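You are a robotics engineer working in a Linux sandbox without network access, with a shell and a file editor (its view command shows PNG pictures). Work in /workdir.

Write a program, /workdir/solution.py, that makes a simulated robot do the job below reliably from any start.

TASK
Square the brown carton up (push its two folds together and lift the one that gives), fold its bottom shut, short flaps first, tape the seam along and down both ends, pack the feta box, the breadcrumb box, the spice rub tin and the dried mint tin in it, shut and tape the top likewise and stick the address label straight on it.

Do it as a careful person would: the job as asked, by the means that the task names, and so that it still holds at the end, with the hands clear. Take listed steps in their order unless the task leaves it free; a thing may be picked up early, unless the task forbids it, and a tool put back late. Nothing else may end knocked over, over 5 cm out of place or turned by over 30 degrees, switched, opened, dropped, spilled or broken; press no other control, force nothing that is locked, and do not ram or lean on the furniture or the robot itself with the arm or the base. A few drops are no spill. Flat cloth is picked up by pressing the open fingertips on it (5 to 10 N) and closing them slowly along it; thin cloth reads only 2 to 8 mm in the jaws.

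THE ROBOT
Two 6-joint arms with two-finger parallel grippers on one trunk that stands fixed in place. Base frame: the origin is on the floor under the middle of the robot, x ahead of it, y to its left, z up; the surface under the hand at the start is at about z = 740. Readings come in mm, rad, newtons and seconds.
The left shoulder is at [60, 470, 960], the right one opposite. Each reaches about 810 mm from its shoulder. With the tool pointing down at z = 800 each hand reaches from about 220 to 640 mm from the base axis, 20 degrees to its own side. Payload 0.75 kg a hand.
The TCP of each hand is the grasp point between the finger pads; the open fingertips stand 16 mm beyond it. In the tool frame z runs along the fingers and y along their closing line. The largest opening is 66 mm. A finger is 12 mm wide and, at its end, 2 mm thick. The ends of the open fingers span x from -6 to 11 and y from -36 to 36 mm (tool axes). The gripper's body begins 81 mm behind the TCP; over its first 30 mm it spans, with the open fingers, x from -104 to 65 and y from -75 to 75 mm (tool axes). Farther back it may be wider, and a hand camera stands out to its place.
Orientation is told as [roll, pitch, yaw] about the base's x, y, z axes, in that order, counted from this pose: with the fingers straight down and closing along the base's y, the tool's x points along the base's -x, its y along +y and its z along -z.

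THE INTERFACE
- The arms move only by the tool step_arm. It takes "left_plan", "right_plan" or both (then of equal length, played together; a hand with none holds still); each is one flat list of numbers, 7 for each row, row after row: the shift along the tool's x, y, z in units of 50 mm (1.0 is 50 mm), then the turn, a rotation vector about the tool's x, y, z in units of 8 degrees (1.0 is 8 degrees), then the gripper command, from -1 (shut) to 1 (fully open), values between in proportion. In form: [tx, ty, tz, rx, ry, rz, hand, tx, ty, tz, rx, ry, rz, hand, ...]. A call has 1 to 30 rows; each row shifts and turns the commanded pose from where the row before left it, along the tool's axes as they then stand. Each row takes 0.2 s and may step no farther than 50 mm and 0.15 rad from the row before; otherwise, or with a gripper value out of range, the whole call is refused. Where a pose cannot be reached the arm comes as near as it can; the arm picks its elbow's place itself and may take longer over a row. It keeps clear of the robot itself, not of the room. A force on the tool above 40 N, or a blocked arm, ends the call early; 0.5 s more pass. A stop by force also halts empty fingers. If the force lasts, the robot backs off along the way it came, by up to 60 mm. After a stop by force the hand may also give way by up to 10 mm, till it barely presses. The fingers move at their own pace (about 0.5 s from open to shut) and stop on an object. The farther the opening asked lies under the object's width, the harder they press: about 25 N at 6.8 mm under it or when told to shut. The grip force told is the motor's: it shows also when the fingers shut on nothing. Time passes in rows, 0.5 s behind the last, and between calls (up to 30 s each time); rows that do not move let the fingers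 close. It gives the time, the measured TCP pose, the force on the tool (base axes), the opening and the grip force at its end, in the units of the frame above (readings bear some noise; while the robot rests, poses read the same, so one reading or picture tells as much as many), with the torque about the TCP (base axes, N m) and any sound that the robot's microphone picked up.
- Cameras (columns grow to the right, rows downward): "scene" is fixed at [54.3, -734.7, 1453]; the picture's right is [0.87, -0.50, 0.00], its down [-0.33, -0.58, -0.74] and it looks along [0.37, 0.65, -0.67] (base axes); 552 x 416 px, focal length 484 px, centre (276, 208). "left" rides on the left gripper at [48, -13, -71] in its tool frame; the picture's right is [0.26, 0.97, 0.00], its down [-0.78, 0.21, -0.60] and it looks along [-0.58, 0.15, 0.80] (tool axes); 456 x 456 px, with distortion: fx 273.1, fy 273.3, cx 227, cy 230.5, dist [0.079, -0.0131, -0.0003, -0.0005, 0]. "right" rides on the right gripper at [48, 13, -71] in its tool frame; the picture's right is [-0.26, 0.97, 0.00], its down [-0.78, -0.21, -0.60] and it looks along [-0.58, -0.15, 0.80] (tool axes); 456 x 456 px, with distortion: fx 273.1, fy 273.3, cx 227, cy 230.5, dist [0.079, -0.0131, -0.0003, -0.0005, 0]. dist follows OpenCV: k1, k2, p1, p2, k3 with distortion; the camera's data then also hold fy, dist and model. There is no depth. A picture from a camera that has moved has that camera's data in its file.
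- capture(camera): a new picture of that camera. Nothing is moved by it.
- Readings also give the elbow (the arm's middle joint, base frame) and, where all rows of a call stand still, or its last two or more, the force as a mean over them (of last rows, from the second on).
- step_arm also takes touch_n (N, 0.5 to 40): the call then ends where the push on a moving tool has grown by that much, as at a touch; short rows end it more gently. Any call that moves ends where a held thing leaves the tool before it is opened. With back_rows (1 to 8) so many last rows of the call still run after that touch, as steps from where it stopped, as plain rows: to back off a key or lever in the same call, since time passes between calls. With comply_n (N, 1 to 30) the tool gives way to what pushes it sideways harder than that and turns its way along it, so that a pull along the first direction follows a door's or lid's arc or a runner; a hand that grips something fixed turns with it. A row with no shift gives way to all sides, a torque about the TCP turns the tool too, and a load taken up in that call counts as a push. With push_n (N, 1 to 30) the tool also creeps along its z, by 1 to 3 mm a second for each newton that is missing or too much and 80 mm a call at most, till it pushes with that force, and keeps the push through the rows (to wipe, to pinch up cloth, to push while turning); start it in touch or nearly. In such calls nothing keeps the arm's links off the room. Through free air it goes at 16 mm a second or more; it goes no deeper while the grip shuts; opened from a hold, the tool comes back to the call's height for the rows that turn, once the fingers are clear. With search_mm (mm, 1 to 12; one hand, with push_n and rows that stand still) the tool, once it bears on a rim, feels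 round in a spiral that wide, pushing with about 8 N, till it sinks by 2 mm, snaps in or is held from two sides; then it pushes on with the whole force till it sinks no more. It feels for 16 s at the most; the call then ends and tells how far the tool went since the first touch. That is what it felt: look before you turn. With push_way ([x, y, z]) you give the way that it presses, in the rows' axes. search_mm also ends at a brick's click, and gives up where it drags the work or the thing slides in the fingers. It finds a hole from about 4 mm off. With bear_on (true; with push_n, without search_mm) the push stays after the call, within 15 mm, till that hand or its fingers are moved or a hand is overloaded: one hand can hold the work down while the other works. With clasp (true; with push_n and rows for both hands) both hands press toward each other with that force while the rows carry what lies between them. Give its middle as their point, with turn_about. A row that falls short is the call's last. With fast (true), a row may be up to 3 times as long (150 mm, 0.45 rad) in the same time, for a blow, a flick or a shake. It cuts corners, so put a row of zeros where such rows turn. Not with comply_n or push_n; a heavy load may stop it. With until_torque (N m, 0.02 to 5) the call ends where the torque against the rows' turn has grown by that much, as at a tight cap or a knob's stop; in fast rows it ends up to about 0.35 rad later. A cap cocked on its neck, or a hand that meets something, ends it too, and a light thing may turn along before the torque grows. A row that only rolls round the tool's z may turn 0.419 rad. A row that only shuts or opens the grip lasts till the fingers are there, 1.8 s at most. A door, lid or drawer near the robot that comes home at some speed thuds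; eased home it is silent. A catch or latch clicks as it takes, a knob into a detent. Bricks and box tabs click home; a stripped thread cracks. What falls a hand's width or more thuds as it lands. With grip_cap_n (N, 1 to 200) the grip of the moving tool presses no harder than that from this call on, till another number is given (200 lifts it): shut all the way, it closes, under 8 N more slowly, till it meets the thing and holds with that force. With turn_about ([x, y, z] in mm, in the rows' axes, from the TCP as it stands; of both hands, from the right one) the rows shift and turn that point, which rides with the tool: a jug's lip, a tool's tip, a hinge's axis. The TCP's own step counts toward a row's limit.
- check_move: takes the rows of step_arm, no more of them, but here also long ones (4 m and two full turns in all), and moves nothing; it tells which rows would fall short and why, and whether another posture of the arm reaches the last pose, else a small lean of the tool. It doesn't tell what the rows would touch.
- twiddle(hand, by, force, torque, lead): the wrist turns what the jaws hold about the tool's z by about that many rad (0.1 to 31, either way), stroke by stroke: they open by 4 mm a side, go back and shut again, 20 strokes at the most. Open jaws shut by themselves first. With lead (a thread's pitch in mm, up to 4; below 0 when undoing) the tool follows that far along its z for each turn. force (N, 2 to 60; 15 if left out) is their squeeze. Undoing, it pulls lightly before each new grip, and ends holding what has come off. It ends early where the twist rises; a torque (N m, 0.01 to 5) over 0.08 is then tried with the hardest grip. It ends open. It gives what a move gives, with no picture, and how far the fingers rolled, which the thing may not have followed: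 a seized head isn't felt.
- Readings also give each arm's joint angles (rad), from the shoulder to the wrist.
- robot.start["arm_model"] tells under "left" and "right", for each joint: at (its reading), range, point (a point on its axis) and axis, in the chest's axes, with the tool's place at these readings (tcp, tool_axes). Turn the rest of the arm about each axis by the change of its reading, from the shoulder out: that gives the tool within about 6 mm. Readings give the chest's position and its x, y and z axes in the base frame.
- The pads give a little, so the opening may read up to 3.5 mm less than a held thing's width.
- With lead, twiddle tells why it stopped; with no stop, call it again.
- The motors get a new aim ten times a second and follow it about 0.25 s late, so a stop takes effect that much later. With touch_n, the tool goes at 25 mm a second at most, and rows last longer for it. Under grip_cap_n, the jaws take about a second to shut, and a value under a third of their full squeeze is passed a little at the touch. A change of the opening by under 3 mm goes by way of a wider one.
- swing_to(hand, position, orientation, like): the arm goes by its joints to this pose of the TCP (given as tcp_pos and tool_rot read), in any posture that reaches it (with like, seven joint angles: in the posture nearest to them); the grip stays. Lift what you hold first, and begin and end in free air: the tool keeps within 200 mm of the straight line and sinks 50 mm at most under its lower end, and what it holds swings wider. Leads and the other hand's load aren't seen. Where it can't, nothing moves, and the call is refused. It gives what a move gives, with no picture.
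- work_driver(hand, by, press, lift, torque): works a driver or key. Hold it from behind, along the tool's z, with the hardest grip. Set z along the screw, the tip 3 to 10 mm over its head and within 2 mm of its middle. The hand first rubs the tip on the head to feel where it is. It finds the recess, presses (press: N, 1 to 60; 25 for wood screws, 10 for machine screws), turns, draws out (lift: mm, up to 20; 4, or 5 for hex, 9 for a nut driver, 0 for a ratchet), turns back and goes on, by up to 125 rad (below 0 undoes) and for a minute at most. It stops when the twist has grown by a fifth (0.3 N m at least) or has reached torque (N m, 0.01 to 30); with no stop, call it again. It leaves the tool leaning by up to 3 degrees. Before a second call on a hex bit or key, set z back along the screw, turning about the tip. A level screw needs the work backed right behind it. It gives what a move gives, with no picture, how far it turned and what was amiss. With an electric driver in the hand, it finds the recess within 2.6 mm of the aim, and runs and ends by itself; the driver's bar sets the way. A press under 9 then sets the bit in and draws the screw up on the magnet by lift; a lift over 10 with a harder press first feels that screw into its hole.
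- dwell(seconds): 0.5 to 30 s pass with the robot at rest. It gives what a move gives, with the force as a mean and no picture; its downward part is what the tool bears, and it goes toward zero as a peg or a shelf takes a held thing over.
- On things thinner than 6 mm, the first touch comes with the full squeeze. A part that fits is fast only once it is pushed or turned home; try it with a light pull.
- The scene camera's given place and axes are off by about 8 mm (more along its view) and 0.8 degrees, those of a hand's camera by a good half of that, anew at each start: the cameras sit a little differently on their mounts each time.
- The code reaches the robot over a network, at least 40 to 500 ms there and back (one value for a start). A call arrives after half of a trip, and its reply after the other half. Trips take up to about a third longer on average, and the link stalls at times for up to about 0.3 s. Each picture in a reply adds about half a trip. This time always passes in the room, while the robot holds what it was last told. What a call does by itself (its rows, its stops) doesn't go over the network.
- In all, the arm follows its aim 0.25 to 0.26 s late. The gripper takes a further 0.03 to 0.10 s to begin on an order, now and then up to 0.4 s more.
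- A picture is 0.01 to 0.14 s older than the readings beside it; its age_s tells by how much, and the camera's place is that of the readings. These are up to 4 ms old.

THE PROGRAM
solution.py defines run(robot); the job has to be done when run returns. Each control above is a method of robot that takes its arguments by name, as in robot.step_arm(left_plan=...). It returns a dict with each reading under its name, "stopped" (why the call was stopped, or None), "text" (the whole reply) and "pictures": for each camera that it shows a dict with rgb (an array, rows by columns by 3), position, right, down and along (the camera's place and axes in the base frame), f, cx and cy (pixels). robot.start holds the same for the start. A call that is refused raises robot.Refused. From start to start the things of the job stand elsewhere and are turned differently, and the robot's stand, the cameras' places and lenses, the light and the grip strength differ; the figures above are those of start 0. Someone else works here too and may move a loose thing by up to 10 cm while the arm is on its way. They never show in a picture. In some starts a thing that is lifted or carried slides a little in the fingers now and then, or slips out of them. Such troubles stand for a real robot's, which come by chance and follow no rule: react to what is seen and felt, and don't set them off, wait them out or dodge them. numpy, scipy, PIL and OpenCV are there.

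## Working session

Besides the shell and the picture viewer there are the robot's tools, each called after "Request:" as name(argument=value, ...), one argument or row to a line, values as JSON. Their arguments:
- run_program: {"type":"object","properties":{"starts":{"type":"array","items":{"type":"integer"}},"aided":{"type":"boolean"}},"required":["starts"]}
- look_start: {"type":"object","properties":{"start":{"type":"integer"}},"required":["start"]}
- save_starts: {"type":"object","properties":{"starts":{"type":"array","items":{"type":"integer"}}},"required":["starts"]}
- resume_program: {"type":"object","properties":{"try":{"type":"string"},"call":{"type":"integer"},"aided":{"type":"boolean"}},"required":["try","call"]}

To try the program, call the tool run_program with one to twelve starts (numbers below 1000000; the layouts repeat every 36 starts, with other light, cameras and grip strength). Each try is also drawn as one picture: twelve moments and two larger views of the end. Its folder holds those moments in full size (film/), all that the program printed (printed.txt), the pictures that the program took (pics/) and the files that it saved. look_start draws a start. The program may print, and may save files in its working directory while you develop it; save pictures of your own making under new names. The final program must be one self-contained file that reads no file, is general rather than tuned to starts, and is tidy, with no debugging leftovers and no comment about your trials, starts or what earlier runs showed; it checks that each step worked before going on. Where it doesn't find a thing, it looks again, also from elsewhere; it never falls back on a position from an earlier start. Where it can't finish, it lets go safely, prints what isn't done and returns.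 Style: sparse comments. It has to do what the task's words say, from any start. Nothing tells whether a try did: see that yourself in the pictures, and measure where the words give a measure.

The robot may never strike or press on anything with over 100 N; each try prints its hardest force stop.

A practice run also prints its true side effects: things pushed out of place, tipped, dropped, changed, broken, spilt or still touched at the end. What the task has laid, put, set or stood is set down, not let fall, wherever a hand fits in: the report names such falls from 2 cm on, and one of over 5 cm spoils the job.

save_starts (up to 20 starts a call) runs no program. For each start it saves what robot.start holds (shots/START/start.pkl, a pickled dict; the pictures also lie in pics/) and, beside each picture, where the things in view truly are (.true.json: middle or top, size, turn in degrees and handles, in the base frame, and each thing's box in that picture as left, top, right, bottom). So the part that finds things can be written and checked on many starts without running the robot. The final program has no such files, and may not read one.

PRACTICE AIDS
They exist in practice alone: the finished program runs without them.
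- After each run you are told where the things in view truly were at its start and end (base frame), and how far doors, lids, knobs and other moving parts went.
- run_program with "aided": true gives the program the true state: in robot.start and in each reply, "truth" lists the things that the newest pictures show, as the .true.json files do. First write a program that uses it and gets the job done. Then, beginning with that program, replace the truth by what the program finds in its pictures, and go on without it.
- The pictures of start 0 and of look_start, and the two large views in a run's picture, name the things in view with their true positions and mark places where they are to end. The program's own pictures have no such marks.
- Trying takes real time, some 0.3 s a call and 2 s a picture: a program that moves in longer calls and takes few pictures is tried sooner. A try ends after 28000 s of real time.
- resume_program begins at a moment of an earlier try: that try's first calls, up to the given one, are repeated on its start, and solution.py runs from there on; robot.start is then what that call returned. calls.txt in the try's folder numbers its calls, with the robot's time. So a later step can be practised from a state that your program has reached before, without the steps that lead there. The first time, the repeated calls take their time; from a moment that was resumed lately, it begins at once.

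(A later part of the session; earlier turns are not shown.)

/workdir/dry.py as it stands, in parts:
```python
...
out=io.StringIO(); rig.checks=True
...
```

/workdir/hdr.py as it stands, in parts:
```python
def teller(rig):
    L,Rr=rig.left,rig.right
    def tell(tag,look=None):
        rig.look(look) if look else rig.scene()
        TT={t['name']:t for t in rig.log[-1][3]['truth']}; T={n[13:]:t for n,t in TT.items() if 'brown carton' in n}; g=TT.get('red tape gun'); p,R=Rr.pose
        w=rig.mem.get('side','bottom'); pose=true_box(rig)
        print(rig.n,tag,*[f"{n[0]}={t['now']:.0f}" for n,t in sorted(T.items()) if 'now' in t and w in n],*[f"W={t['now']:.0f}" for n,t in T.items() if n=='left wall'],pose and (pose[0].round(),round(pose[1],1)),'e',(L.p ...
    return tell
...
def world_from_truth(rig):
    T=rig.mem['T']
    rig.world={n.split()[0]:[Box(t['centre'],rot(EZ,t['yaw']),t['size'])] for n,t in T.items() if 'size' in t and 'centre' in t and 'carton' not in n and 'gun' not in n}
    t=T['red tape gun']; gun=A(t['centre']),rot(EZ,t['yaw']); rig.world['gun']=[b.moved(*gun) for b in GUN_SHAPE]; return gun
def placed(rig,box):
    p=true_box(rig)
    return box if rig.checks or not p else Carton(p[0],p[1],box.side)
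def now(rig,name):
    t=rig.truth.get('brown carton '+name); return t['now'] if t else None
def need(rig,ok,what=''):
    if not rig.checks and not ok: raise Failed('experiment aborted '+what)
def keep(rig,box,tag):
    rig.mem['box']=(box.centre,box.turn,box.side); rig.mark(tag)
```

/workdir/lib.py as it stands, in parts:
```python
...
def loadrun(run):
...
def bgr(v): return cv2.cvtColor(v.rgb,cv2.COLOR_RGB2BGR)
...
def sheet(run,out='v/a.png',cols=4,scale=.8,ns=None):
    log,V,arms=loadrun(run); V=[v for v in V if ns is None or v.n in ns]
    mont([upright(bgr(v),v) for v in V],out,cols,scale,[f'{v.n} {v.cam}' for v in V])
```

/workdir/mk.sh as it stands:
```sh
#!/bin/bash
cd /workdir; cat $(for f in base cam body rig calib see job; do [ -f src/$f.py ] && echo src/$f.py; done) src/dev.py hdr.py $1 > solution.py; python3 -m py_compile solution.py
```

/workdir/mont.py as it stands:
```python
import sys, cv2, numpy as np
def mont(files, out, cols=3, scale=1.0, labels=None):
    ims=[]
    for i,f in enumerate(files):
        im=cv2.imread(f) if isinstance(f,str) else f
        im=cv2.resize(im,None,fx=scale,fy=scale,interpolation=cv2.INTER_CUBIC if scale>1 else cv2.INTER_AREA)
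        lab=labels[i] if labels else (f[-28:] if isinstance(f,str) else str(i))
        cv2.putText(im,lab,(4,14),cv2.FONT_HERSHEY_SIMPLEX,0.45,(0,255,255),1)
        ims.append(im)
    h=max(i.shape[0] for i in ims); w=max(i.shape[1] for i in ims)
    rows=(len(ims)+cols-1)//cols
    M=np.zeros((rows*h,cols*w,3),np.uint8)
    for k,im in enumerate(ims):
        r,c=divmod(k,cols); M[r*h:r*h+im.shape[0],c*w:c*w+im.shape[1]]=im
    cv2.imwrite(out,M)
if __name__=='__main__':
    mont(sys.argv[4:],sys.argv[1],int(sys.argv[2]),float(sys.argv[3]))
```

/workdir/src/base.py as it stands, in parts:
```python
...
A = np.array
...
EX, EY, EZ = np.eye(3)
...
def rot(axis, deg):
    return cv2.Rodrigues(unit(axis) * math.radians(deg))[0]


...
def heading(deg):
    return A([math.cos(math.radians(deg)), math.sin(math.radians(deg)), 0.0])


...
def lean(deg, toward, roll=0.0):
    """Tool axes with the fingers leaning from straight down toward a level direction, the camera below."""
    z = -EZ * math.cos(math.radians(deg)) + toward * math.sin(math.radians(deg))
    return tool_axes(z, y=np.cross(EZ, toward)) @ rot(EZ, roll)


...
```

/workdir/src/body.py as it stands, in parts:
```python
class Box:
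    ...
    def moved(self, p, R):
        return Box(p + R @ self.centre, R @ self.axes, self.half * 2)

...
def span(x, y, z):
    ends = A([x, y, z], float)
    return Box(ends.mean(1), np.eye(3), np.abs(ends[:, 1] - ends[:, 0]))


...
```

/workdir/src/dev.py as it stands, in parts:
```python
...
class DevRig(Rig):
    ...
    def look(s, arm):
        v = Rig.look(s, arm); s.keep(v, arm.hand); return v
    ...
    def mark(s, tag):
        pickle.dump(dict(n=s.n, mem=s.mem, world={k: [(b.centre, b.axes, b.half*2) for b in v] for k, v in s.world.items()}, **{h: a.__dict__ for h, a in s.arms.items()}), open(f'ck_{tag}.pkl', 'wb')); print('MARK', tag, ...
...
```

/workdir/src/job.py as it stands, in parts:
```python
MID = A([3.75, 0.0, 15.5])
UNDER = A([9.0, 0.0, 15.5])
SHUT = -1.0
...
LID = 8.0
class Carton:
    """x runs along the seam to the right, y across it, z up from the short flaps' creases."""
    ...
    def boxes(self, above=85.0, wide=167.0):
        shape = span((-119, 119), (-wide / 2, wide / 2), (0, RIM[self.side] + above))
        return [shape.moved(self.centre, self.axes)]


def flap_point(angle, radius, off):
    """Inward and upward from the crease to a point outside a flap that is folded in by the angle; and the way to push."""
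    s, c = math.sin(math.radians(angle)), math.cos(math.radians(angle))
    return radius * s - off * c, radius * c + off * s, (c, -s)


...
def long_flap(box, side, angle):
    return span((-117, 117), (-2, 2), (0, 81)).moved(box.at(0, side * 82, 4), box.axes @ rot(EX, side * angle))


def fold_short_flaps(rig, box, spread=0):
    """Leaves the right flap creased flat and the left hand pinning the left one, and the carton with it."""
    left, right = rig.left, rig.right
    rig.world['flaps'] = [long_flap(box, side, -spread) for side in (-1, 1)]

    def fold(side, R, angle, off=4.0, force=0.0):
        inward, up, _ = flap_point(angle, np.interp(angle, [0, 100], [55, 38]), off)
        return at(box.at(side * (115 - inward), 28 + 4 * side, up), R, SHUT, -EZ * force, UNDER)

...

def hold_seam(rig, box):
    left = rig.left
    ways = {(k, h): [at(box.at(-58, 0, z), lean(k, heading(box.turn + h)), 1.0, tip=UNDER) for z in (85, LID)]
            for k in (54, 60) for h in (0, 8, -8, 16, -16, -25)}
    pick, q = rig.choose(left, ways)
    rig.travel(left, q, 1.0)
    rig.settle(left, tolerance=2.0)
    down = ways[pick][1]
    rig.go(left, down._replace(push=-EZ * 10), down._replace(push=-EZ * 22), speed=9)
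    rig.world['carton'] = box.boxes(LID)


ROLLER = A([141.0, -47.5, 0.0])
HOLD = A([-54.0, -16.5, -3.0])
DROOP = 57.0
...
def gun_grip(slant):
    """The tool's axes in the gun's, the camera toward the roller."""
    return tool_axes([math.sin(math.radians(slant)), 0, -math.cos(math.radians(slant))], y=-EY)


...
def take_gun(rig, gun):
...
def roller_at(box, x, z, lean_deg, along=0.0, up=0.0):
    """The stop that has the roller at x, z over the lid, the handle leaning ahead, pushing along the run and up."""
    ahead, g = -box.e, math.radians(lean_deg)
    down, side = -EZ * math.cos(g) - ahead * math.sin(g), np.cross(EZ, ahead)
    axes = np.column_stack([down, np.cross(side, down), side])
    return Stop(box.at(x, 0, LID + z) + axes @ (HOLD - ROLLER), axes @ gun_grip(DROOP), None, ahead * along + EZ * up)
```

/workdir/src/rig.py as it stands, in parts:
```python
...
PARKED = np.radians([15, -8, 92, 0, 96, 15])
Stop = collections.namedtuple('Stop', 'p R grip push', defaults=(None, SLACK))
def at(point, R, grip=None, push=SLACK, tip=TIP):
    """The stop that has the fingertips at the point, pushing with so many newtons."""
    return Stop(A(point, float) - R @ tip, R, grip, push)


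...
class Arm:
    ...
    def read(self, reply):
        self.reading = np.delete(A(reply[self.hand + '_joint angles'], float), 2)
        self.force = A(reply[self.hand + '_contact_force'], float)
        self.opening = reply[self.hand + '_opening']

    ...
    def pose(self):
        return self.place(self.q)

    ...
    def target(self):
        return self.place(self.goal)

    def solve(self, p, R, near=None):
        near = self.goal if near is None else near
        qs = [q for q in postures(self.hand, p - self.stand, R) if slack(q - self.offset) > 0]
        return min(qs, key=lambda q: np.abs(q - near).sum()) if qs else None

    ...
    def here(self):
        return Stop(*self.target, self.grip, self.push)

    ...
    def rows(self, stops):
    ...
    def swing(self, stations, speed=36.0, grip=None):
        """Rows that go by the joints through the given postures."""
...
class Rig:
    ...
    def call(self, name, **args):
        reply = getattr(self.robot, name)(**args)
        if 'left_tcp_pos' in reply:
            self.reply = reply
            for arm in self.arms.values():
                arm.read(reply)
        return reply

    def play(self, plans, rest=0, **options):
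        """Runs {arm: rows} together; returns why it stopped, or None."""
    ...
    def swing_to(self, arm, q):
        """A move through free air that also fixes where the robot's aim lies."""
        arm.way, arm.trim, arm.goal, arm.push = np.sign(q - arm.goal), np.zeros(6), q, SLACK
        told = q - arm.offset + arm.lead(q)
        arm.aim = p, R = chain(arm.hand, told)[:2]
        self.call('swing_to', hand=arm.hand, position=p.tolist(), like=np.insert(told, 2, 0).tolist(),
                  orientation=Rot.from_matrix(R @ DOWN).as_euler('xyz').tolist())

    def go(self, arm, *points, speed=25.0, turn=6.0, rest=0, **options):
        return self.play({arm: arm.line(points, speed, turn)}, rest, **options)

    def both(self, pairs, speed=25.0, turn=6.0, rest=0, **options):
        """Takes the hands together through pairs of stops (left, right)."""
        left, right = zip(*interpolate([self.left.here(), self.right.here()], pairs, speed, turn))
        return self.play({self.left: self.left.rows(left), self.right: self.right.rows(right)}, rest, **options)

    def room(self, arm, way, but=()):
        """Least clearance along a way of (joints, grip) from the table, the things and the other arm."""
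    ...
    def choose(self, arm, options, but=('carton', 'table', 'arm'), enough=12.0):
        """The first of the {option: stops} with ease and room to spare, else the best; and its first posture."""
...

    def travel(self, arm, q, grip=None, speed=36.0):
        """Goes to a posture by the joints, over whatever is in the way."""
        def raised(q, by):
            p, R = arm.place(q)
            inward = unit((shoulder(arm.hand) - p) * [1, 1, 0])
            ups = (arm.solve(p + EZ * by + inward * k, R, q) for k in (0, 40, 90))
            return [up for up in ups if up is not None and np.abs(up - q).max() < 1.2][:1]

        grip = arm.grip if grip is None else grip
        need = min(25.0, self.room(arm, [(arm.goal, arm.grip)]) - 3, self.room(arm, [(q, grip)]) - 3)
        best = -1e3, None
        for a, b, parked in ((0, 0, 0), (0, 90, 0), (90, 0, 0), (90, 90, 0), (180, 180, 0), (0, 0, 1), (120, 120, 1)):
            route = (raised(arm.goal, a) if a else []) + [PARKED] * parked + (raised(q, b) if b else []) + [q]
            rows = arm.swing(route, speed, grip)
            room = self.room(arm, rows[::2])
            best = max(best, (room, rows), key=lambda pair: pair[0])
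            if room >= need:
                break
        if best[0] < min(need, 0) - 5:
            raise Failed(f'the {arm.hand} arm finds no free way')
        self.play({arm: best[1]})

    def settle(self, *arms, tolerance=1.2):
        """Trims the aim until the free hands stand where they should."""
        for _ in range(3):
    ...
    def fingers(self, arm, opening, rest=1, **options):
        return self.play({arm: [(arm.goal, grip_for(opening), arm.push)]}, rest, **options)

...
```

```bash
cd /workdir
python3 - <<'E'
s=open('src/job.py').read()
a=s.index('def fold_short_flaps'); b=s.index('def hold_seam')
s=s[:a]+'''def fold_short_flaps(rig, box):
    """Leaves the left hand pinning the left flap, and the carton with it."""
    left, right = rig.left, rig.right

    def fold(side, R, angle, off=4.0, force=0.0):
        inward, up, _ = flap_point(angle, np.interp(angle, [0, 100], [55, 38]), off)
        return at(box.at(side * (115 - inward), 28 + 4 * side, up), R, SHUT, -EZ * force, UNDER)

    tools = {}
    for arm, side, options in ((left, -1, [(k, h, 0) for k in (58, 64) for h in (0, 10, -10, 20, -20, -30)]),
                               (right, 1, [(k, h, 30) for k in (44, 38) for h in (156, 168, 144)])):
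        poses = {(k, h, r): lean(k, heading(box.turn + h), r) for k, h, r in options}
        pick, q = rig.choose(arm, {o: [fold(side, R, 0, 35), fold(side, R, 50), fold(side, R, 110)] for o, R in poses.items()})
        tools[side] = poses[pick]
        rig.travel(arm, q, SHUT)
    rig.both([tuple(fold(s, tools[s], 0, 16) for s in (-1, 1))], 15)
    rig.settle(left, right, tolerance=2.0)
    rig.both([tuple(fold(s, tools[s], a) for s in (-1, 1)) for a in range(0, 101, 10)], 10)
    rig.go(left, fold(-1, tools[-1], 110, force=15), speed=4)
    rig.go(right, *[fold(1, tools[1], a, 7) for a in (85, 70, 55)], fold(1, tools[1], 55, 30), speed=12)


def crease_short_flap(rig, box, side):
    """Holds the flap far down for a while, so that it stays flat."""
    right = rig.right

    def press(roll, angle, off=6.0, force=0.0):
        inward, up, (a, b) = flap_point(angle, np.interp(angle, [100, 155], [40, 31]), off)
        R = lean(np.interp(angle, [100, 155], [24, 13]), -side * box.e, roll)
        return at(box.at(side * (115 - inward), 0, up), R, SHUT, (EZ * b - side * box.e * a) * force, MID)

    ways = {roll: [press(roll, 55, 25), press(roll, 100), press(roll, 155)] for roll in (45, -45, 135, -135)}
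    roll, q = rig.choose(right, ways, ('carton', 'table'), enough=7)
    rig.travel(right, q, SHUT, but=['carton'])
    rig.settle(right, tolerance=2.0)
    rig.go(right, *[press(roll, a, force=5) for a in range(55, 156, 10)], speed=10)
    rig.call('dwell', seconds=7)
    rig.go(right, *[press(roll, a, 8) for a in range(145, 70, -10)], speed=8)
    rig.go(right, right.here()._replace(p=right.target[0] + EZ * 70))


def unpin(rig, box):
    p, R = rig.left.target
    rig.go(rig.left, Stop(p + EZ * 14, R), Stop(p + EZ * 45 - box.e * 10, R), Stop(p + EZ * 60 - box.e * 80, R), speed=12)


def back_left_wall(rig, box):
    left = rig.left
    ways = {(k, h): [at(box.at(-118.5 - gap, 0, z), lean(k, heading(box.turn + h)), SHUT, tip=MID) for gap, z in ((25, 30), (12, -18), (1, -18))]
            for k in (72, 64, 80) for h in (0, 15, -15)}
    pick, q = rig.choose(left, ways)
    rig.travel(left, q, SHUT, but=['carton'])
    rig.go(left, ways[pick][1])
    rig.settle(left, tolerance=2.0)
    rig.go(left, ways[pick][2], speed=6)


def long_flap_stop(box, side, R, angle, off=0.0, force=None):
    outside = np.interp(angle, [-60, 0, 90], [10, 5, 3.5]) + off
    inward, up, (a, b) = flap_point(angle, np.interp(angle, [-60, 0, 90], [80, 68, 58]), outside)
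    force = np.interp(angle, [-50, 0, 25, 90], [1, 2, 5, 5]) if force is None else force
    return at(box.at(-50 - 4 * side, side * (80 - inward), up + 4.3), R, SHUT, (EZ * b - side * box.n * a) * force, A([6, 0, 15.5]))


def reach_long_flap(rig, box, side, start):
    """Takes a hand to the outside of its flap; returns the tool's axes."""
    arm = rig.left if side > 0 else rig.right
    options = [(k, h) for k in (56, 62, 68) for h in (-14, -4, -24, -34, 4)] if side > 0 else [(48, 163), (42, 150)]
    ways = {}
    for k, h in options:
        R = lean(k, heading(box.turn + h))
        ready = long_flap_stop(box, side, R, start, 22, 0)
        ways[k, h] = [ready._replace(p=ready.p + EZ * 45), ready] + [long_flap_stop(box, side, R, a) for a in (start, 45, 90)]
    pick, q = rig.choose(arm, ways, ('carton', 'flaps', 'table', 'arm'))
    rig.travel(arm, q, SHUT, but=['carton'])
    rig.go(arm, ways[pick][1])
    rig.settle(arm, tolerance=2.0)
    return ways[pick][1].R


def release_long_flaps(rig, box, back, front):
    rig.call('dwell', seconds=5)
    rig.both([(long_flap_stop(box, 1, back, a, 5, 0), long_flap_stop(box, -1, front, a, 5, 0)) for a in range(88, 40, -9)], 9)
    rig.both([tuple(Stop(arm.target[0] + EZ * 40 + box.e * s, arm.target[1]) for arm, s in ((rig.left, -20), (rig.right, 90)))])
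    del rig.world['flaps']
    rig.world['carton'] = box.boxes(55)


def fold_bottom(rig, box):
    rig.world['flaps'] = [long_flap(box, side, 0) for side in (-1, 1)]
    fold_short_flaps(rig, box)
    crease_short_flap(rig, box, 1)
    rig.tell('right')
    unpin(rig, box)
    back_left_wall(rig, box)
    crease_short_flap(rig, box, -1)
    rig.tell('left')
    rig.go(rig.left, Stop(rig.left.target[0] - box.e * 30, rig.left.target[1]))
    rig.world['flaps'] += box.boxes(LID)
    back, front = [reach_long_flap(rig, box, side, 0) for side in (1, -1)]
    rig.tell('ready')
    rig.both([(long_flap_stop(box, 1, back, a), long_flap_stop(box, -1, front, a)) for a in range(0, 91, 10)], 10)
    release_long_flaps(rig, box, back, front)


'''+s[b:]
open('src/job.py','w').write(s)
r=open('src/rig.py').read()
r=r.replace("def travel(self, arm, q, grip=None, speed=36.0):","def travel(self, arm, q, grip=None, speed=36.0, but=()):")
r=r.replace("need = min(25.0, self.room(arm, [(arm.goal, arm.grip)]) - 3, self.room(arm, [(q, grip)]) - 3)","need = min(25.0, self.room(arm, [(arm.goal, arm.grip), (q, grip)], but) - 3)")
r=r.replace("room = self.room(arm, rows[::2])","room = self.room(arm, rows[::2], but)")
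open('src/rig.py','w').write(r)
E
cat > exp17.py <<'E'
RESUME='/workdir/runs/038_start25/ck_stands.pkl'
def experiment(rig):
    L,Rr=rig.left,rig.right; tell=teller(rig); W=rig.world; gun=world_from_truth(rig); rig.world=W; box=Carton(*rig.mem['box'])
    def t2(tag): tell(tag); rig.mark(tag)
    rig.tell=t2
    fold_bottom(rig,box); tell('long'); box=placed(rig,box); keep(rig,box,'long'); need(rig,now(rig,'front bottom flap')>35 and now(rig,'back bottom flap')>35)
    hold_seam(rig,box); tell('held'); rig.mark('held')
    rig.mem['slant']=take_gun(rig,gun); tell('gun',Rr)
    way=[roller_at(box,175,-10,3),roller_at(box,150,-38,3),roller_at(box,130,12,5),roller_at(box,-115,12,48),roller_at(box,-131,-78,53),roller_at(box,-131,-78,25)]
    rig.travel(Rr,rig.choose(Rr,{0:way})[1],speed=24); rig.go(Rr,way[1]); rig.settle(Rr); tell('wall'); rig.mark('wall')
E
./mk.sh exp17.py && python3 dry.py
```

```text
dry ok 123 calls 105 sPICK fold_short_flaps left 13 (58, 0, 0)
CHK 77 n=15 fold_short_flaps l:sing=3@10
PICK fold_short_flaps right 21 (44, 156, 30)
PICK crease_short_flap right 9 45
CHK 84 n=12 crease_short_flap r:flaps=9@11
PICK back_left_wall left 20 (72, 0)
PICK crease_short_flap right 4 -45
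CHK 93 n=17 crease_short_flap hands=1@16
CHK 94 n=12 crease_short_flap r:flaps=9@11 hands=4@11
CHK 96 n=8 crease_short_flap hands=8@0
PICK reach_long_flap left 17 (56, -14)
CHK 100 n=19 reach_long_flap l:flaps=0@4 hands=-10@6
CHK 101 n=2 reach_long_flap hands=-7@1
PICK reach_long_flap right 40 (48, 163)
CHK 102 n=26 reach_long_flap hands=-4@0
CHK 105 n=21 fold_bottom l:flaps=-4@20 r:flaps=-3@20
CHK 107 n=11 release_long_flaps l:flaps=-1@10 r:flaps=-2@4
CHK 108 n=4 release_long_flaps l:flaps=0@0 r:flaps=0@0
PICK hold_seam left 13 (54, 0)
PICK take_gun right 13 40
CHK 117 n=1 take_gun r:gun=-12@0
CHK 118 n=14 take_gun r:gun=-12@0
PICK experiment right 33 0
```

```bash
cd /workdir && python3 - <<'E'
s=open('src/job.py').read()
s=s.replace('''    ways = {(k, h): [at(box.at(-118.5 - gap, 0, z), lean(k, heading(box.turn + h)), SHUT, tip=MID) for gap, z in ((25, 30), (12, -18), (1, -18))]
            for k in (72, 64, 80) for h in (0, 15, -15)}''','''    ways = {(k, h): [at(box.at(-118.5 - gap, 0, -22), lean(k, heading(box.turn + h)), SHUT, tip=MID) for gap in (45, 12, 1)]
            for k in (90, 82) for h in (0, 15, -15)}''')
s=s.replace('''    rig.go(rig.left, Stop(rig.left.target[0] - box.e * 30, rig.left.target[1]))
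    rig.world['flaps'] += box.boxes(LID)
    back, front = [reach_long_flap(rig, box, side, 0) for side in (1, -1)]
''','''    rig.go(rig.left, Stop(rig.left.target[0] - box.e * 30, rig.left.target[1]))
    rig.world['flaps'] += box.boxes(LID)
    front, back = [reach_long_flap(rig, box, side, 0) for side in (-1, 1)]
    del rig.world['flaps']
''')
s=s.replace('''    del rig.world['flaps']
    rig.world['carton'] = box.boxes(55)''','''    rig.world['carton'] = box.boxes(55)''')
open('src/job.py','w').write(s)
E
./mk.sh exp17.py && python3 dry.py
```

```text
dry ok 124 calls 111 sPICK fold_short_flaps left 13 (58, 0, 0)
CHK 77 n=15 fold_short_flaps l:sing=3@10
PICK fold_short_flaps right 21 (44, 156, 30)
PICK crease_short_flap right 9 45
CHK 84 n=12 crease_short_flap r:flaps=9@11
PICK back_left_wall left 24 (90, 0)
CHK 90 n=13 back_left_wall l:sing=1@2
PICK crease_short_flap right 8 45
CHK 94 n=12 crease_short_flap r:flaps=9@11 hands=7@11
PICK reach_long_flap right 40 (48, 163)
PICK reach_long_flap left 17 (56, -14)
CHK 103 n=17 reach_long_flap l:sing=7@8
PICK hold_seam left 13 (54, 0)
PICK take_gun right 13 40
CHK 118 n=1 take_gun r:gun=-12@0
CHK 119 n=14 take_gun r:gun=-12@0
PICK experiment right 33 0
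```

```bash
cd /workdir && python3 - <<'E'
r=open('src/rig.py').read()
r=r.replace("""        self.play({arm: best[1]})
""","""        self.play({arm: best[1]})
        if np.abs(arm.q - q).max() > 0.3:
            self.swing_to(arm, q)
""")
open('src/rig.py','w').write(r)
E
./mk.sh exp17.py && python3 dry.py 2>/dev/null
```

```text
dry ok 124 calls 111 s
```

Request:
resume_program(
  try="038_start25",
  call=76,
  aided=true,
)

```text
start 25: the program ran to its end; ended at 295 s after 63 calls; force stops 0; side effects: kit carton back bottom is still touched; kit carton front bottom is still touched; kit gun is still touched; picture: runs/040_start25/film.png
truly, at the start (base frame, mm): brown carton middle [460.0, -163.0, 742.0], turned -90.0 degrees; feta box middle [443.0, 239.0, 766.0], turned -92.0 degrees; brown carton inside top [415.0, -163.0, 823.0], turned -90.0 degrees; breadcrumb box middle [347.0, 243.0, 768.0], turned -92.0 degrees; spice rub tin middle [439.0, 129.0, 767.0], turned 178.0 degrees; dried mint tin middle [343.0, 133.0, 769.0], turned 178.0 degrees; address label middle [581.0, 60.0, 815.0], turned -90.0 degrees; goods board middle [393.0, 193.0, 744.0], turned 178.0 degrees; brown carton left bottom flap middle [372.0, -128.0, 748.0], turned to 0.0 degrees (shut 90.0, open 0.0); brown carton front bottom flap middle [368.0, -163.0, 742.0], turned to 0.0 degrees (shut 90.0, open 0.0); brown carton left wall middle [459.0, -128.0, 748.0], turned to 2.0 degrees (shut 90.0, open 0.0); label feeder middle [607.0, 60.0, 777.0], turned -90.0 degrees; brown carton back bottom flap middle [369.0, -323.0, 751.0], turned to 0.0 degrees (shut 90.0, open 0.0); brown carton right bottom flap middle [373.0, -358.0, 745.0], turned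 to -0.0 degrees (shut 90.0, open 0.0); brown carton back wall middle [460.0, -323.0, 751.0], turned to 178.0 degrees (shut 90.0, open 0.0); brown carton left top flap middle [547.0, -127.0, 748.0], turned to 0.0 degrees (shut 90.0, open 0.0)
truly, at the end (base frame, mm): brown carton middle [347.0, -282.0, 871.0], turned -50.0 degrees; feta box middle [443.0, 239.0, 766.0], turned -92.0 degrees; brown carton inside top [410.0, -230.0, 916.0], turned -50.0 degrees; breadcrumb box middle [347.0, 243.0, 768.0], turned -92.0 degrees; spice rub tin middle [439.0, 129.0, 767.0], turned 178.0 degrees; dried mint tin middle [343.0, 133.0, 769.0], turned 178.0 degrees; address label middle [581.0, 60.0, 815.0], turned -90.0 degrees; brown carton left bottom flap middle [362.0, -173.0, 918.0], turned to 90.0 degrees (shut 90.0, open 0.0); brown carton front bottom flap middle [379.0, -256.0, 922.0], turned to 90.3 degrees (shut 90.0, open 0.0); brown carton back bottom flap middle [444.0, -206.0, 922.0], turned to 90.3 degrees (shut 90.0, open 0.0); red tape gun middle [531.0, -381.0, 1026.0], turned -105.0 degrees; brown carton left wall middle [337.0, -141.0, 871.0], turned to 88.7 degrees (shut 90.0, open 0.0); brown carton back wall middle [475.0, -180.0, 871.0], turned to 91.3 degrees (shut 90.0, open 0.0); brown carton right bottom flap middle [461.0, -289.0, 918.0], turned to 90.0 degrees (shut 90.0, open 0.0); brown carton left top flap middle [337.0, -141.0, 784.0], turned to 0.0 degrees (shut 90.0, open 0.0); brown carton front top flap middle [348.0, -282.0, 780.0], turned to 0.4 degrees (shut 90.0, open 0.0)
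truly, parts that move: brown carton left bottom flap turns from 90 (shut) to 0 (open) degrees: 0 at the start, 0 to 144.3 on the way, 90 at the end; brown carton front bottom flap turns from 90 (shut) to 0 (open) degrees: 0 at the start, 0 to 90.3 on the way, 90.3 at the end; brown carton left wall turns from 90 (shut) to 0 (open) degrees: 2 at the start, 2 to 90 on the way, 88.7 at the end; brown carton back bottom flap turns from 90 (shut) to 0 (open) degrees: 0 at the start, 0 to 90.3 on the way, 90.3 at the end; brown carton right bottom flap turns from 90 (shut) to 0 (open) degrees: -0 at the start, -0 to 143.5 on the way, 90 at the end; brown carton back wall turns from 90 (shut) to 0 (open) degrees: 178 at the start, 90 to 178 on the way, 91.3 at the end; brown carton left top flap turns from 90 (shut) to 0 (open) degrees: 0 at the start, 0 to 0 on the way, 0 at the end; brown carton right wall turns from 90 (shut) to 0 (open) degrees: 90 at the start, 88.7 to 90 on the way, 88.7 at the end
91 right b=0 f=0 l=113 r=86 W=90 (array([ 410., -228.]), -51.6) e [ 0.  3. -6.] [-0. -0.  2.]
MARK right 91
104 left b=0 f=0 l=87 r=86 W=89 (array([ 412., -230.]), -51.4) e [ 0. -1. -2.] [-0.  1.  1.]
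MARK left 104
115 ready b=0 f=0 l=87 r=86 W=89 (array([ 412., -230.]), -51.4) e [-1.  0.  1.] [-1.  1. -0.]
MARK ready 115
120 long b=52 f=52 l=88 r=88 W=89 (array([ 412., -231.]), -50.4) e [-0. -1. -4.] [-1. -0. -1.]
MARK long 120
124 held b=90 f=90 l=90 r=90 W=89 (array([ 412., -231.]), -50.4) e [-0.  0. -5.] [ 0. -1. -0.]
MARK held 124
133 gun b=90 f=90 l=90 r=90 W=89 (array([ 412., -231.]), -50.4) e [-2.  0. -5.] [ 1.  2. -0.] [1. 2. 7.] [-93. -17.  -2.]
139 wall b=90 f=90 l=90 r=90 W=89 (array([ 412., -231.]), -50.4) e [-2.  0. -5.] [-0.  0. -1.] [4. 1. 3.] [-89. -15.  -3.]
MARK wall 139
```

```bash
cd /workdir
cat >> src/job.py <<'E'


def round_edge(box, side, lean_deg):
    """The roller's way round the upper edge of an end wall."""
    stops = []
    for a in np.radians(np.linspace(0, 90, 5) + (side < 0) * 90):
        s, c = math.sin(a), math.cos(a)
        stops.append(roller_at(box, side * 118.5 + 12 * c, 12 * s, lean_deg, 7 * c + 7 * s, 7 * c - 7 * s))
    return stops


def pin_aside(rig, box):
    left = rig.left
    rig.world['lane'] = [span((-330, 120), (-32, 32), (-100, 260)).moved(box.at(0, 0, 0), box.axes)]
    ways = {(k, h): [at(box.at(-62, 58, z), lean(k, heading(box.turn + h)), SHUT, tip=UNDER) for z in (LID + 25, LID)]
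            for h in (-46, -38, -54, -30) for k in (56, 62)}
    pick, q = rig.choose(left, ways)
    del rig.world['lane']
    p, R = left.target
    rig.go(left, Stop(p + EZ * 10, R), Stop(p + EZ * 30, R), speed=10)
    rig.play({left: left.swing([q], 25, SHUT)})
    rig.settle(left, tolerance=2.0)
    rig.go(left, ways[pick][1]._replace(push=-EZ * 20), speed=8)
E
cat > exp19.py <<'E'
RESUME='/workdir/runs/040_start25/ck_wall.pkl'
def experiment(rig):
    L,Rr=rig.left,rig.right; tell=teller(rig); box=Carton(*rig.mem['box'])
    def t2(tag,look=None):
        tell(tag,look); c=rig.truth['brown carton']; p,R=Rr.pose; r=p+R@gun_grip(DROOP).T@(ROLLER-HOLD)
        print('    ',c['centre'],c['yaw'],'roller',((r-box.at(0,0,LID))@box.axes).round(),'F',(Rr.force@box.axes).round(),(L.force@box.axes).round())
    rig.go(L,L.here()._replace(push=-EZ*28))
    rig.go(Rr,roller_at(box,140,-50,3),roller_at(box,130.5,-50,3),roller_at(box,130.5,-50,3,7),speed=5,rest=1); t2('press')
    rig.go(Rr,roller_at(box,130.5,-25,3,7,7),speed=6); t2('up')
    rig.go(Rr,*round_edge(box,1,3),speed=6); t2('edge',L)
    rig.go(Rr,roller_at(box,45,12,15,7,-10),speed=8); t2('top',L); rig.mark('top')
    pin_aside(rig,box); t2('aside',L); rig.mark('aside')
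    rig.go(Rr,roller_at(box,-110,12,53,7,-10),speed=8,turn=2); t2('far',L); rig.mark('far')
    rig.go(Rr,*round_edge(box,-1,53),roller_at(box,-130.5,-72,53,-7,-7),speed=6); t2('down'); rig.look(L); rig.mark('down')
E
./mk.sh exp19.py && python3 dry.py
```

```text
dry ok 158 calls 32 sPICK pin_aside left 15 (62, -46)
```

Request:
resume_program(
  try="040_start25",
  call=139,
  aided=true,
)

```text
start 25: the program ran to its end; ended at 334 s after 21 calls; force stops 0; side effects: kit carton back bottom is still touched; kit gun is still touched; picture: runs/041_start25/film.png
truly, at the start (base frame, mm): brown carton middle [460.0, -163.0, 742.0], turned -90.0 degrees; feta box middle [443.0, 239.0, 766.0], turned -92.0 degrees; brown carton inside top [415.0, -163.0, 823.0], turned -90.0 degrees; breadcrumb box middle [347.0, 243.0, 768.0], turned -92.0 degrees; spice rub tin middle [439.0, 129.0, 767.0], turned 178.0 degrees; dried mint tin middle [343.0, 133.0, 769.0], turned 178.0 degrees; address label middle [581.0, 60.0, 815.0], turned -90.0 degrees; goods board middle [393.0, 193.0, 744.0], turned 178.0 degrees; brown carton left bottom flap middle [372.0, -128.0, 748.0], turned to 0.0 degrees (shut 90.0, open 0.0); brown carton front bottom flap middle [368.0, -163.0, 742.0], turned to 0.0 degrees (shut 90.0, open 0.0); brown carton left wall middle [459.0, -128.0, 748.0], turned to 2.0 degrees (shut 90.0, open 0.0); label feeder middle [607.0, 60.0, 777.0], turned -90.0 degrees; brown carton back bottom flap middle [369.0, -323.0, 751.0], turned to 0.0 degrees (shut 90.0, open 0.0); brown carton right bottom flap middle [373.0, -358.0, 745.0], turned to -0.0 degrees (shut 90.0, open 0.0); brown carton back wall middle [460.0, -323.0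, 751.0], turned to 178.0 degrees (shut 90.0, open 0.0); brown carton left top flap middle [547.0, -127.0, 748.0], turned to 0.0 degrees (shut 90.0, open 0.0)
truly, at the end (base frame, mm): brown carton middle [354.0, -263.0, 871.0], turned -57.0 degrees; feta box middle [443.0, 239.0, 766.0], turned -92.0 degrees; breadcrumb box middle [347.0, 243.0, 768.0], turned -92.0 degrees; spice rub tin middle [439.0, 129.0, 767.0], turned 178.0 degrees; dried mint tin middle [343.0, 133.0, 769.0], turned 178.0 degrees; address label middle [581.0, 60.0, 815.0], turned -90.0 degrees; brown carton left bottom flap middle [381.0, -154.0, 915.0], turned to 93.8 degrees (shut 90.0, open 0.0); brown carton back bottom flap middle [456.0, -195.0, 922.0], turned to 90.5 degrees (shut 90.0, open 0.0); red tape gun middle [253.0, -85.0, 970.0], turned -84.0 degrees; brown carton left wall middle [359.0, -120.0, 871.0], turned to 90.8 degrees (shut 90.0, open 0.0); brown carton back wall middle [490.0, -173.0, 871.0], turned to 89.2 degrees (shut 90.0, open 0.0); brown carton front bottom flap middle [381.0, -246.0, 946.0], turned to 53.4 degrees (shut 90.0, open 0.0); brown carton right bottom flap middle [463.0, -283.0, 916.0], turned to 92.8 degrees (shut 90.0, open 0.0); brown carton left top flap middle [359.0, -120.0, 784.0], turned to 0.0 degrees (shut 90.0, open 0.0); brown carton right wall middle [485.0, -317.0, 871.0], turned to 90.8 degrees (shut 90.0, open 0.0); brown carton front top flap middle [355.0, -263.0, 780.0], turned to 2.3 degrees (shut 90.0, open 0.0)
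truly, parts that move: brown carton left bottom flap turns from 90 (shut) to 0 (open) degrees: 0 at the start, 0 to 144.3 on the way, 93.8 at the end; brown carton front bottom flap turns from 90 (shut) to 0 (open) degrees: 0 at the start, 0 to 90.5 on the way, 53.4 at the end; brown carton left wall turns from 90 (shut) to 0 (open) degrees: 2 at the start, 2 to 90.8 on the way, 90.8 at the end; brown carton back bottom flap turns from 90 (shut) to 0 (open) degrees: 0 at the start, 0 to 90.5 on the way, 90.5 at the end; brown carton right bottom flap turns from 90 (shut) to 0 (open) degrees: -0 at the start, -0 to 143.5 on the way, 92.8 at the end; brown carton back wall turns from 90 (shut) to 0 (open) degrees: 178 at the start, 89.2 to 178 on the way, 89.2 at the end; brown carton left top flap turns from 90 (shut) to 0 (open) degrees: 0 at the start, 0 to 0 on the way, 0 at the end; brown carton right wall turns from 90 (shut) to 0 (open) degrees: 89.3 at the start, 88.7 to 90.8 on the way, 90.8 at the end
142 press b=90 f=90 l=90 r=90 W=89 (array([ 412., -231.]), -50.4) e [-2.  1. -4.] [-2.  3. -1.] [2. 1. 9.] [-92. -15.  -0.]
     [347.0, -282.0, 871.0] -50.0 roller [131.  -1. -51.] F [ 8.  9. -1.] [ 5. -1. 36.]
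144 up b=90 f=90 l=90 r=90 W=89 (array([ 412., -231.]), -50.4) e [-2.  1. -4.] [-2.  6.  9.] [0. 3. 9.] [-92. -15.   0.]
     [347.0, -282.0, 871.0] -50.0 roller [129.   5. -16.] F [ 4.  1. -9.] [ 3. -1. 36.]
146 edge b=90 f=90 l=91 r=91 W=89 (array([ 412., -231.]), -50.4) e [-2.  1. -5.] [-7. 10. -0.] [1. 3. 9.] [-91. -16.   0.]
     [347.0, -282.0, 871.0] -50.0 roller [103.  -1.  12.] F [4. 6. 4.] [ 3. -1. 34.]
148 top b=90 f=90 l=94 r=92 W=89 (array([ 412., -231.]), -50.4) e [-2.  1. -5.] [-8.  5. -1.] [ 1.  2. 10.] [-92. -16.   1.]
     [347.0, -282.0, 871.0] -50.0 roller [36. -5. 11.] F [2. 8. 9.] [ 2.  0. 35.]
MARK top 148
154 aside b=90 f=90 l=92 r=91 W=91 (array([ 424., -218.]), -57.4) e [-4. -1. -4.] [-11.   5.  -1.] [ 0.  2. 11.] [-92. -15.  -1.]
     [355.0, -262.0, 871.0] -57.0 roller [34. -7. 11.] F [1. 3. 6.] [14.  1. 26.]
MARK aside 154
157 far b=90 f=53 l=94 r=93 W=91 (array([ 422., -218.]), -57.4) e [-6. -2. -5.] [-11.   8. -16.] [-8.  2. 27.] [-93. -14. -14.]
     [354.0, -263.0, 871.0] -57.0 roller [-124.   -3.   -5.] F [ 9. -7. -7.] [ 8. -0. 26.]
MARK far 157
159 down b=90 f=53 l=94 r=93 W=91 (array([ 422., -218.]), -57.4) e [-5. -2. -5.] [  5.  -5. -12.] [-8.  2. 28.] [-92. -14. -14.]
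     [354.0, -263.0, 871.0] -57.0 roller [-124.   -7.  -84.] F [-2.  1. -2.] [ 6.  1. 25.]
MARK down 160
```

```bash
cd /workdir && python3 -c "
from lib import *
sheet('041',cols=3,scale=.9)"
```

```text
(no output)
```

View /workdir/v/a.png

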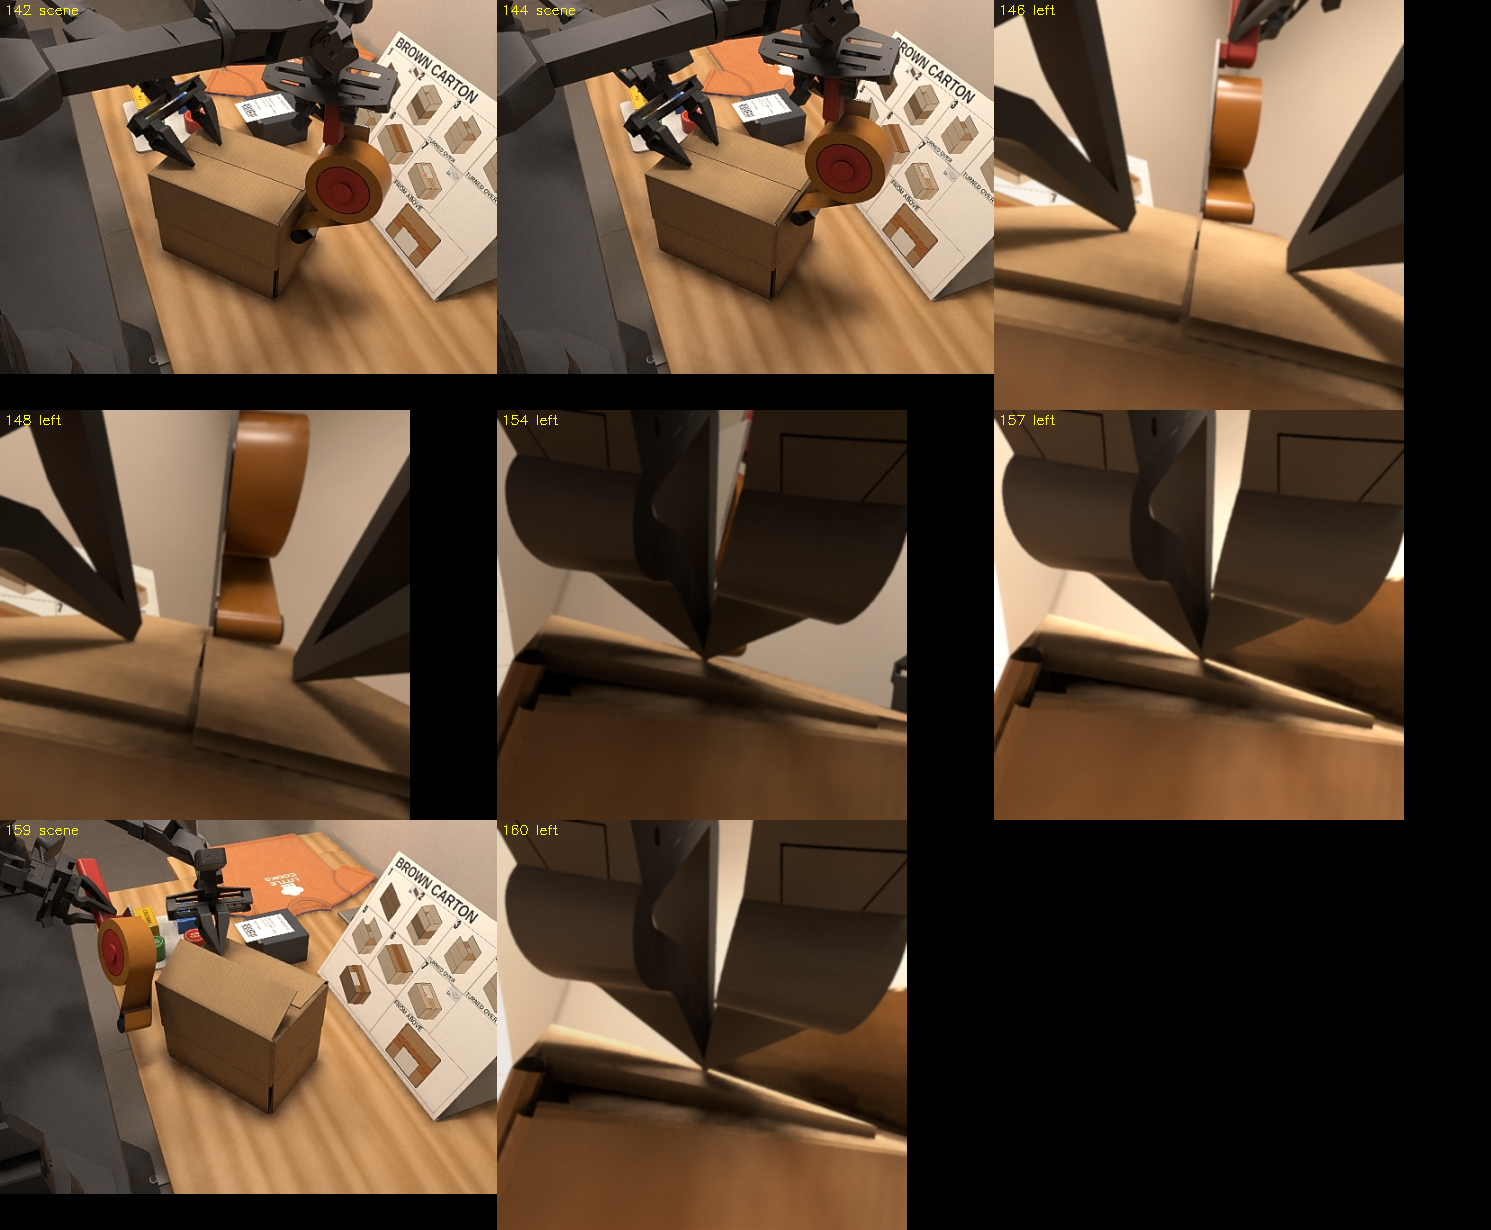

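```bash
cd /workdir && python3 - <<'E'
from lib import *
log,V,arms=loadrun('040'); v=[v for v in V if v.n==133][0]; print(v.truth['red tape gun'])
log2,V2,_=loadrun('041')
ims=[cv2.resize(bgr(v),None,fx=1.5,fy=1.5)]
for w in V2:
    if w.n==142: ims.append(cv2.resize(bgr(w)[20:300,250:480],None,fx=2.44,fy=2.44,interpolation=cv2.INTER_CUBIC))
    print(w.n,w.truth.get('red tape gun'))
h=min(i.shape[0] for i in ims); cv2.imwrite('v/a.png',np.hstack([i[:h] for i in ims]))
E
```

```text
{'name': 'red tape gun', 'centre': [461.0, -566.0, 878.0], 'size': [307.0, 125.0, 58.0], 'yaw': 1.0, 'tilt': 12, 'foot_top_z': [818.0, 938.0], 'handles': [[369.0, -586.0, 897.0]]}
142 {'name': 'red tape gun', 'centre': [513.0, -367.0, 1017.0], 'size': [307.0, 125.0, 58.0], 'yaw': -103.0, 'tilt': 84, 'foot_top_z': [857.0, 1177.0], 'handles': [[505.0, -343.0, 1109.0]]}
144 {'name': 'red tape gun', 'centre': [515.0, -364.0, 1053.0], 'size': [307.0, 125.0, 58.0], 'yaw': -93.0, 'tilt': 85, 'foot_top_z': [893.0, 1213.0], 'handles': [[504.0, -341.0, 1144.0]]}
146 {'name': 'red tape gun', 'centre': [500.0, -351.0, 1079.0], 'size': [307.0, 125.0, 58.0], 'yaw': -118.0, 'tilt': 84, 'foot_top_z': [921.0, 1237.0], 'handles': [[493.0, -328.0, 1171.0]]}
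148 {'name': 'red tape gun', 'centre': [432.0, -277.0, 1085.0], 'size': [307.0, 125.0, 58.0], 'yaw': -71.0, 'tilt': 84, 'foot_top_z': [919.0, 1252.0], 'handles': [[412.0, -239.0, 1170.0]]}
154 {'name': 'red tape gun', 'centre': [428.0, -276.0, 1085.0], 'size': [307.0, 125.0, 58.0], 'yaw': -78.0, 'tilt': 82, 'foot_top_z': [918.0, 1252.0], 'handles': [[412.0, -237.0, 1170.0]]}
157 {'name': 'red tape gun', 'centre': [254.0, -87.0, 1051.0], 'size': [307.0, 125.0, 58.0], 'yaw': -82.0, 'tilt': 73, 'foot_top_z': [909.0, 1193.0], 'handles': [[235.0, -1.0, 1089.0]]}
159 {'name': 'red tape gun', 'centre': [253.0, -85.0, 971.0], 'size': [307.0, 125.0, 58.0], 'yaw': -84.0, 'tilt': 73, 'foot_top_z': [830.0, 1112.0], 'handles': [[239.0, 1.0, 1008.0]]}
160 {'name': 'red tape gun', 'centre': [253.0, -85.0, 971.0], 'size': [307.0, 125.0, 58.0], 'yaw': -84.0, 'tilt': 73, 'foot_top_z': [830.0, 1111.0], 'handles': [[239.0, 1.0, 1008.0]]}
```

View /workdir/v/a.png

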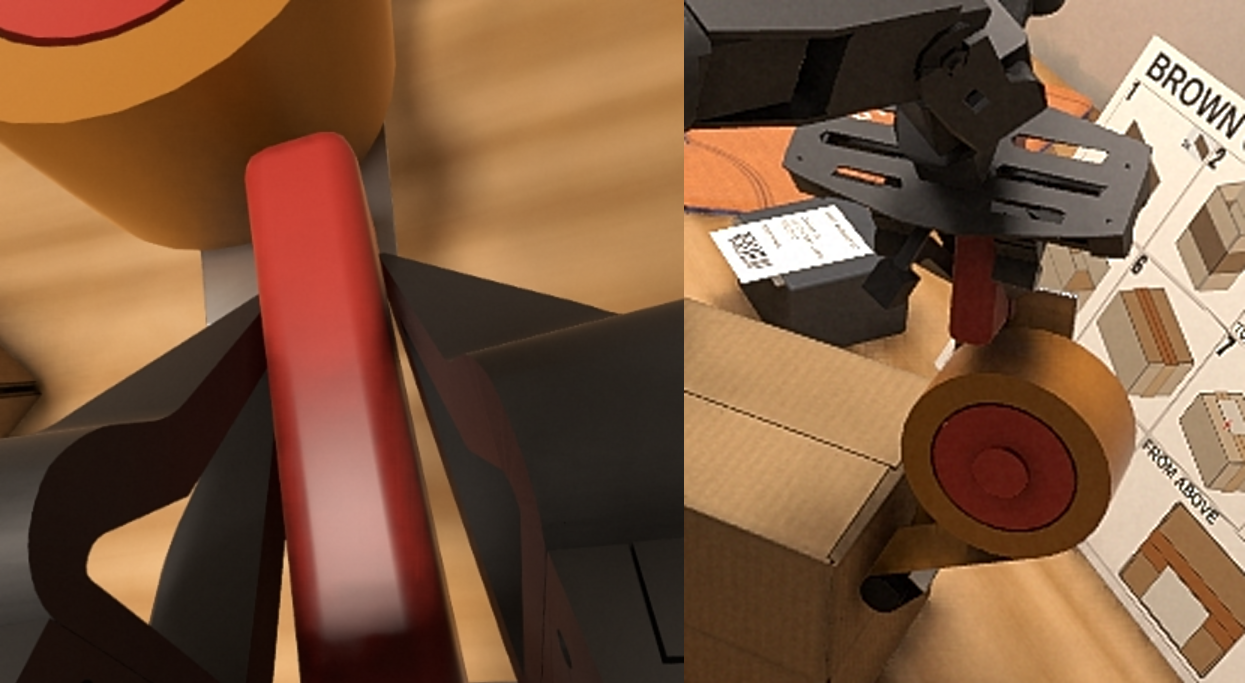

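```bash
cd /workdir && cat > exp20.py <<'E'
RESUME='/workdir/runs/040_start25/ck_held.pkl'
def experiment(rig):
    L,Rr=rig.left,rig.right; t=rig.mem['T']['red tape gun']
    for i,(slant,x,z) in enumerate(((35,-42,-14),(35,-42,-8),(35,-42,0),(35,-42,8),(10,-40,-11),(10,-40,0))):
        c,ax=A(t['centre']),rot(EZ,t['yaw']); c[2]=769; R=ax@gun_grip(slant); p=c+ax@A([x,-16.5,z])
        if i==0: rig.travel(Rr,Rr.solve(p+EZ*90,R,PARKED),.5)
        rig.go(Rr,Stop(p+EZ*40,R)); rig.settle(Rr); rig.go(Rr,Stop(p,R),speed=10); rig.settle(Rr); rig.fingers(Rr,0); op=Rr.opening
        Rr.load=0.45,R.T@ax@A([20-x,16,0]); rig.go(Rr,Stop(p+EZ*50,R),speed=10); out=[]
        for k in range(2):
            rig.look(Rr); g=rig.truth['red tape gun']; out.append((g['tilt'],g['centre'][2],g['handles'][0][2])); 
            if k==0: rig.call('dwell',seconds=3)
        print(slant,x,z,op,out,Rr.pose[0].round())
        rig.go(Rr,Stop(p+EZ*2,R),speed=8); Rr.load=None; rig.fingers(Rr,48); rig.go(Rr,Stop(p+EZ*40,R)); rig.look(Rr); t=rig.truth['red tape gun']
E
./mk.sh exp20.py && python3 dry.py 2>/dev/null
```

```text
dry ok 192 calls 70 s
```

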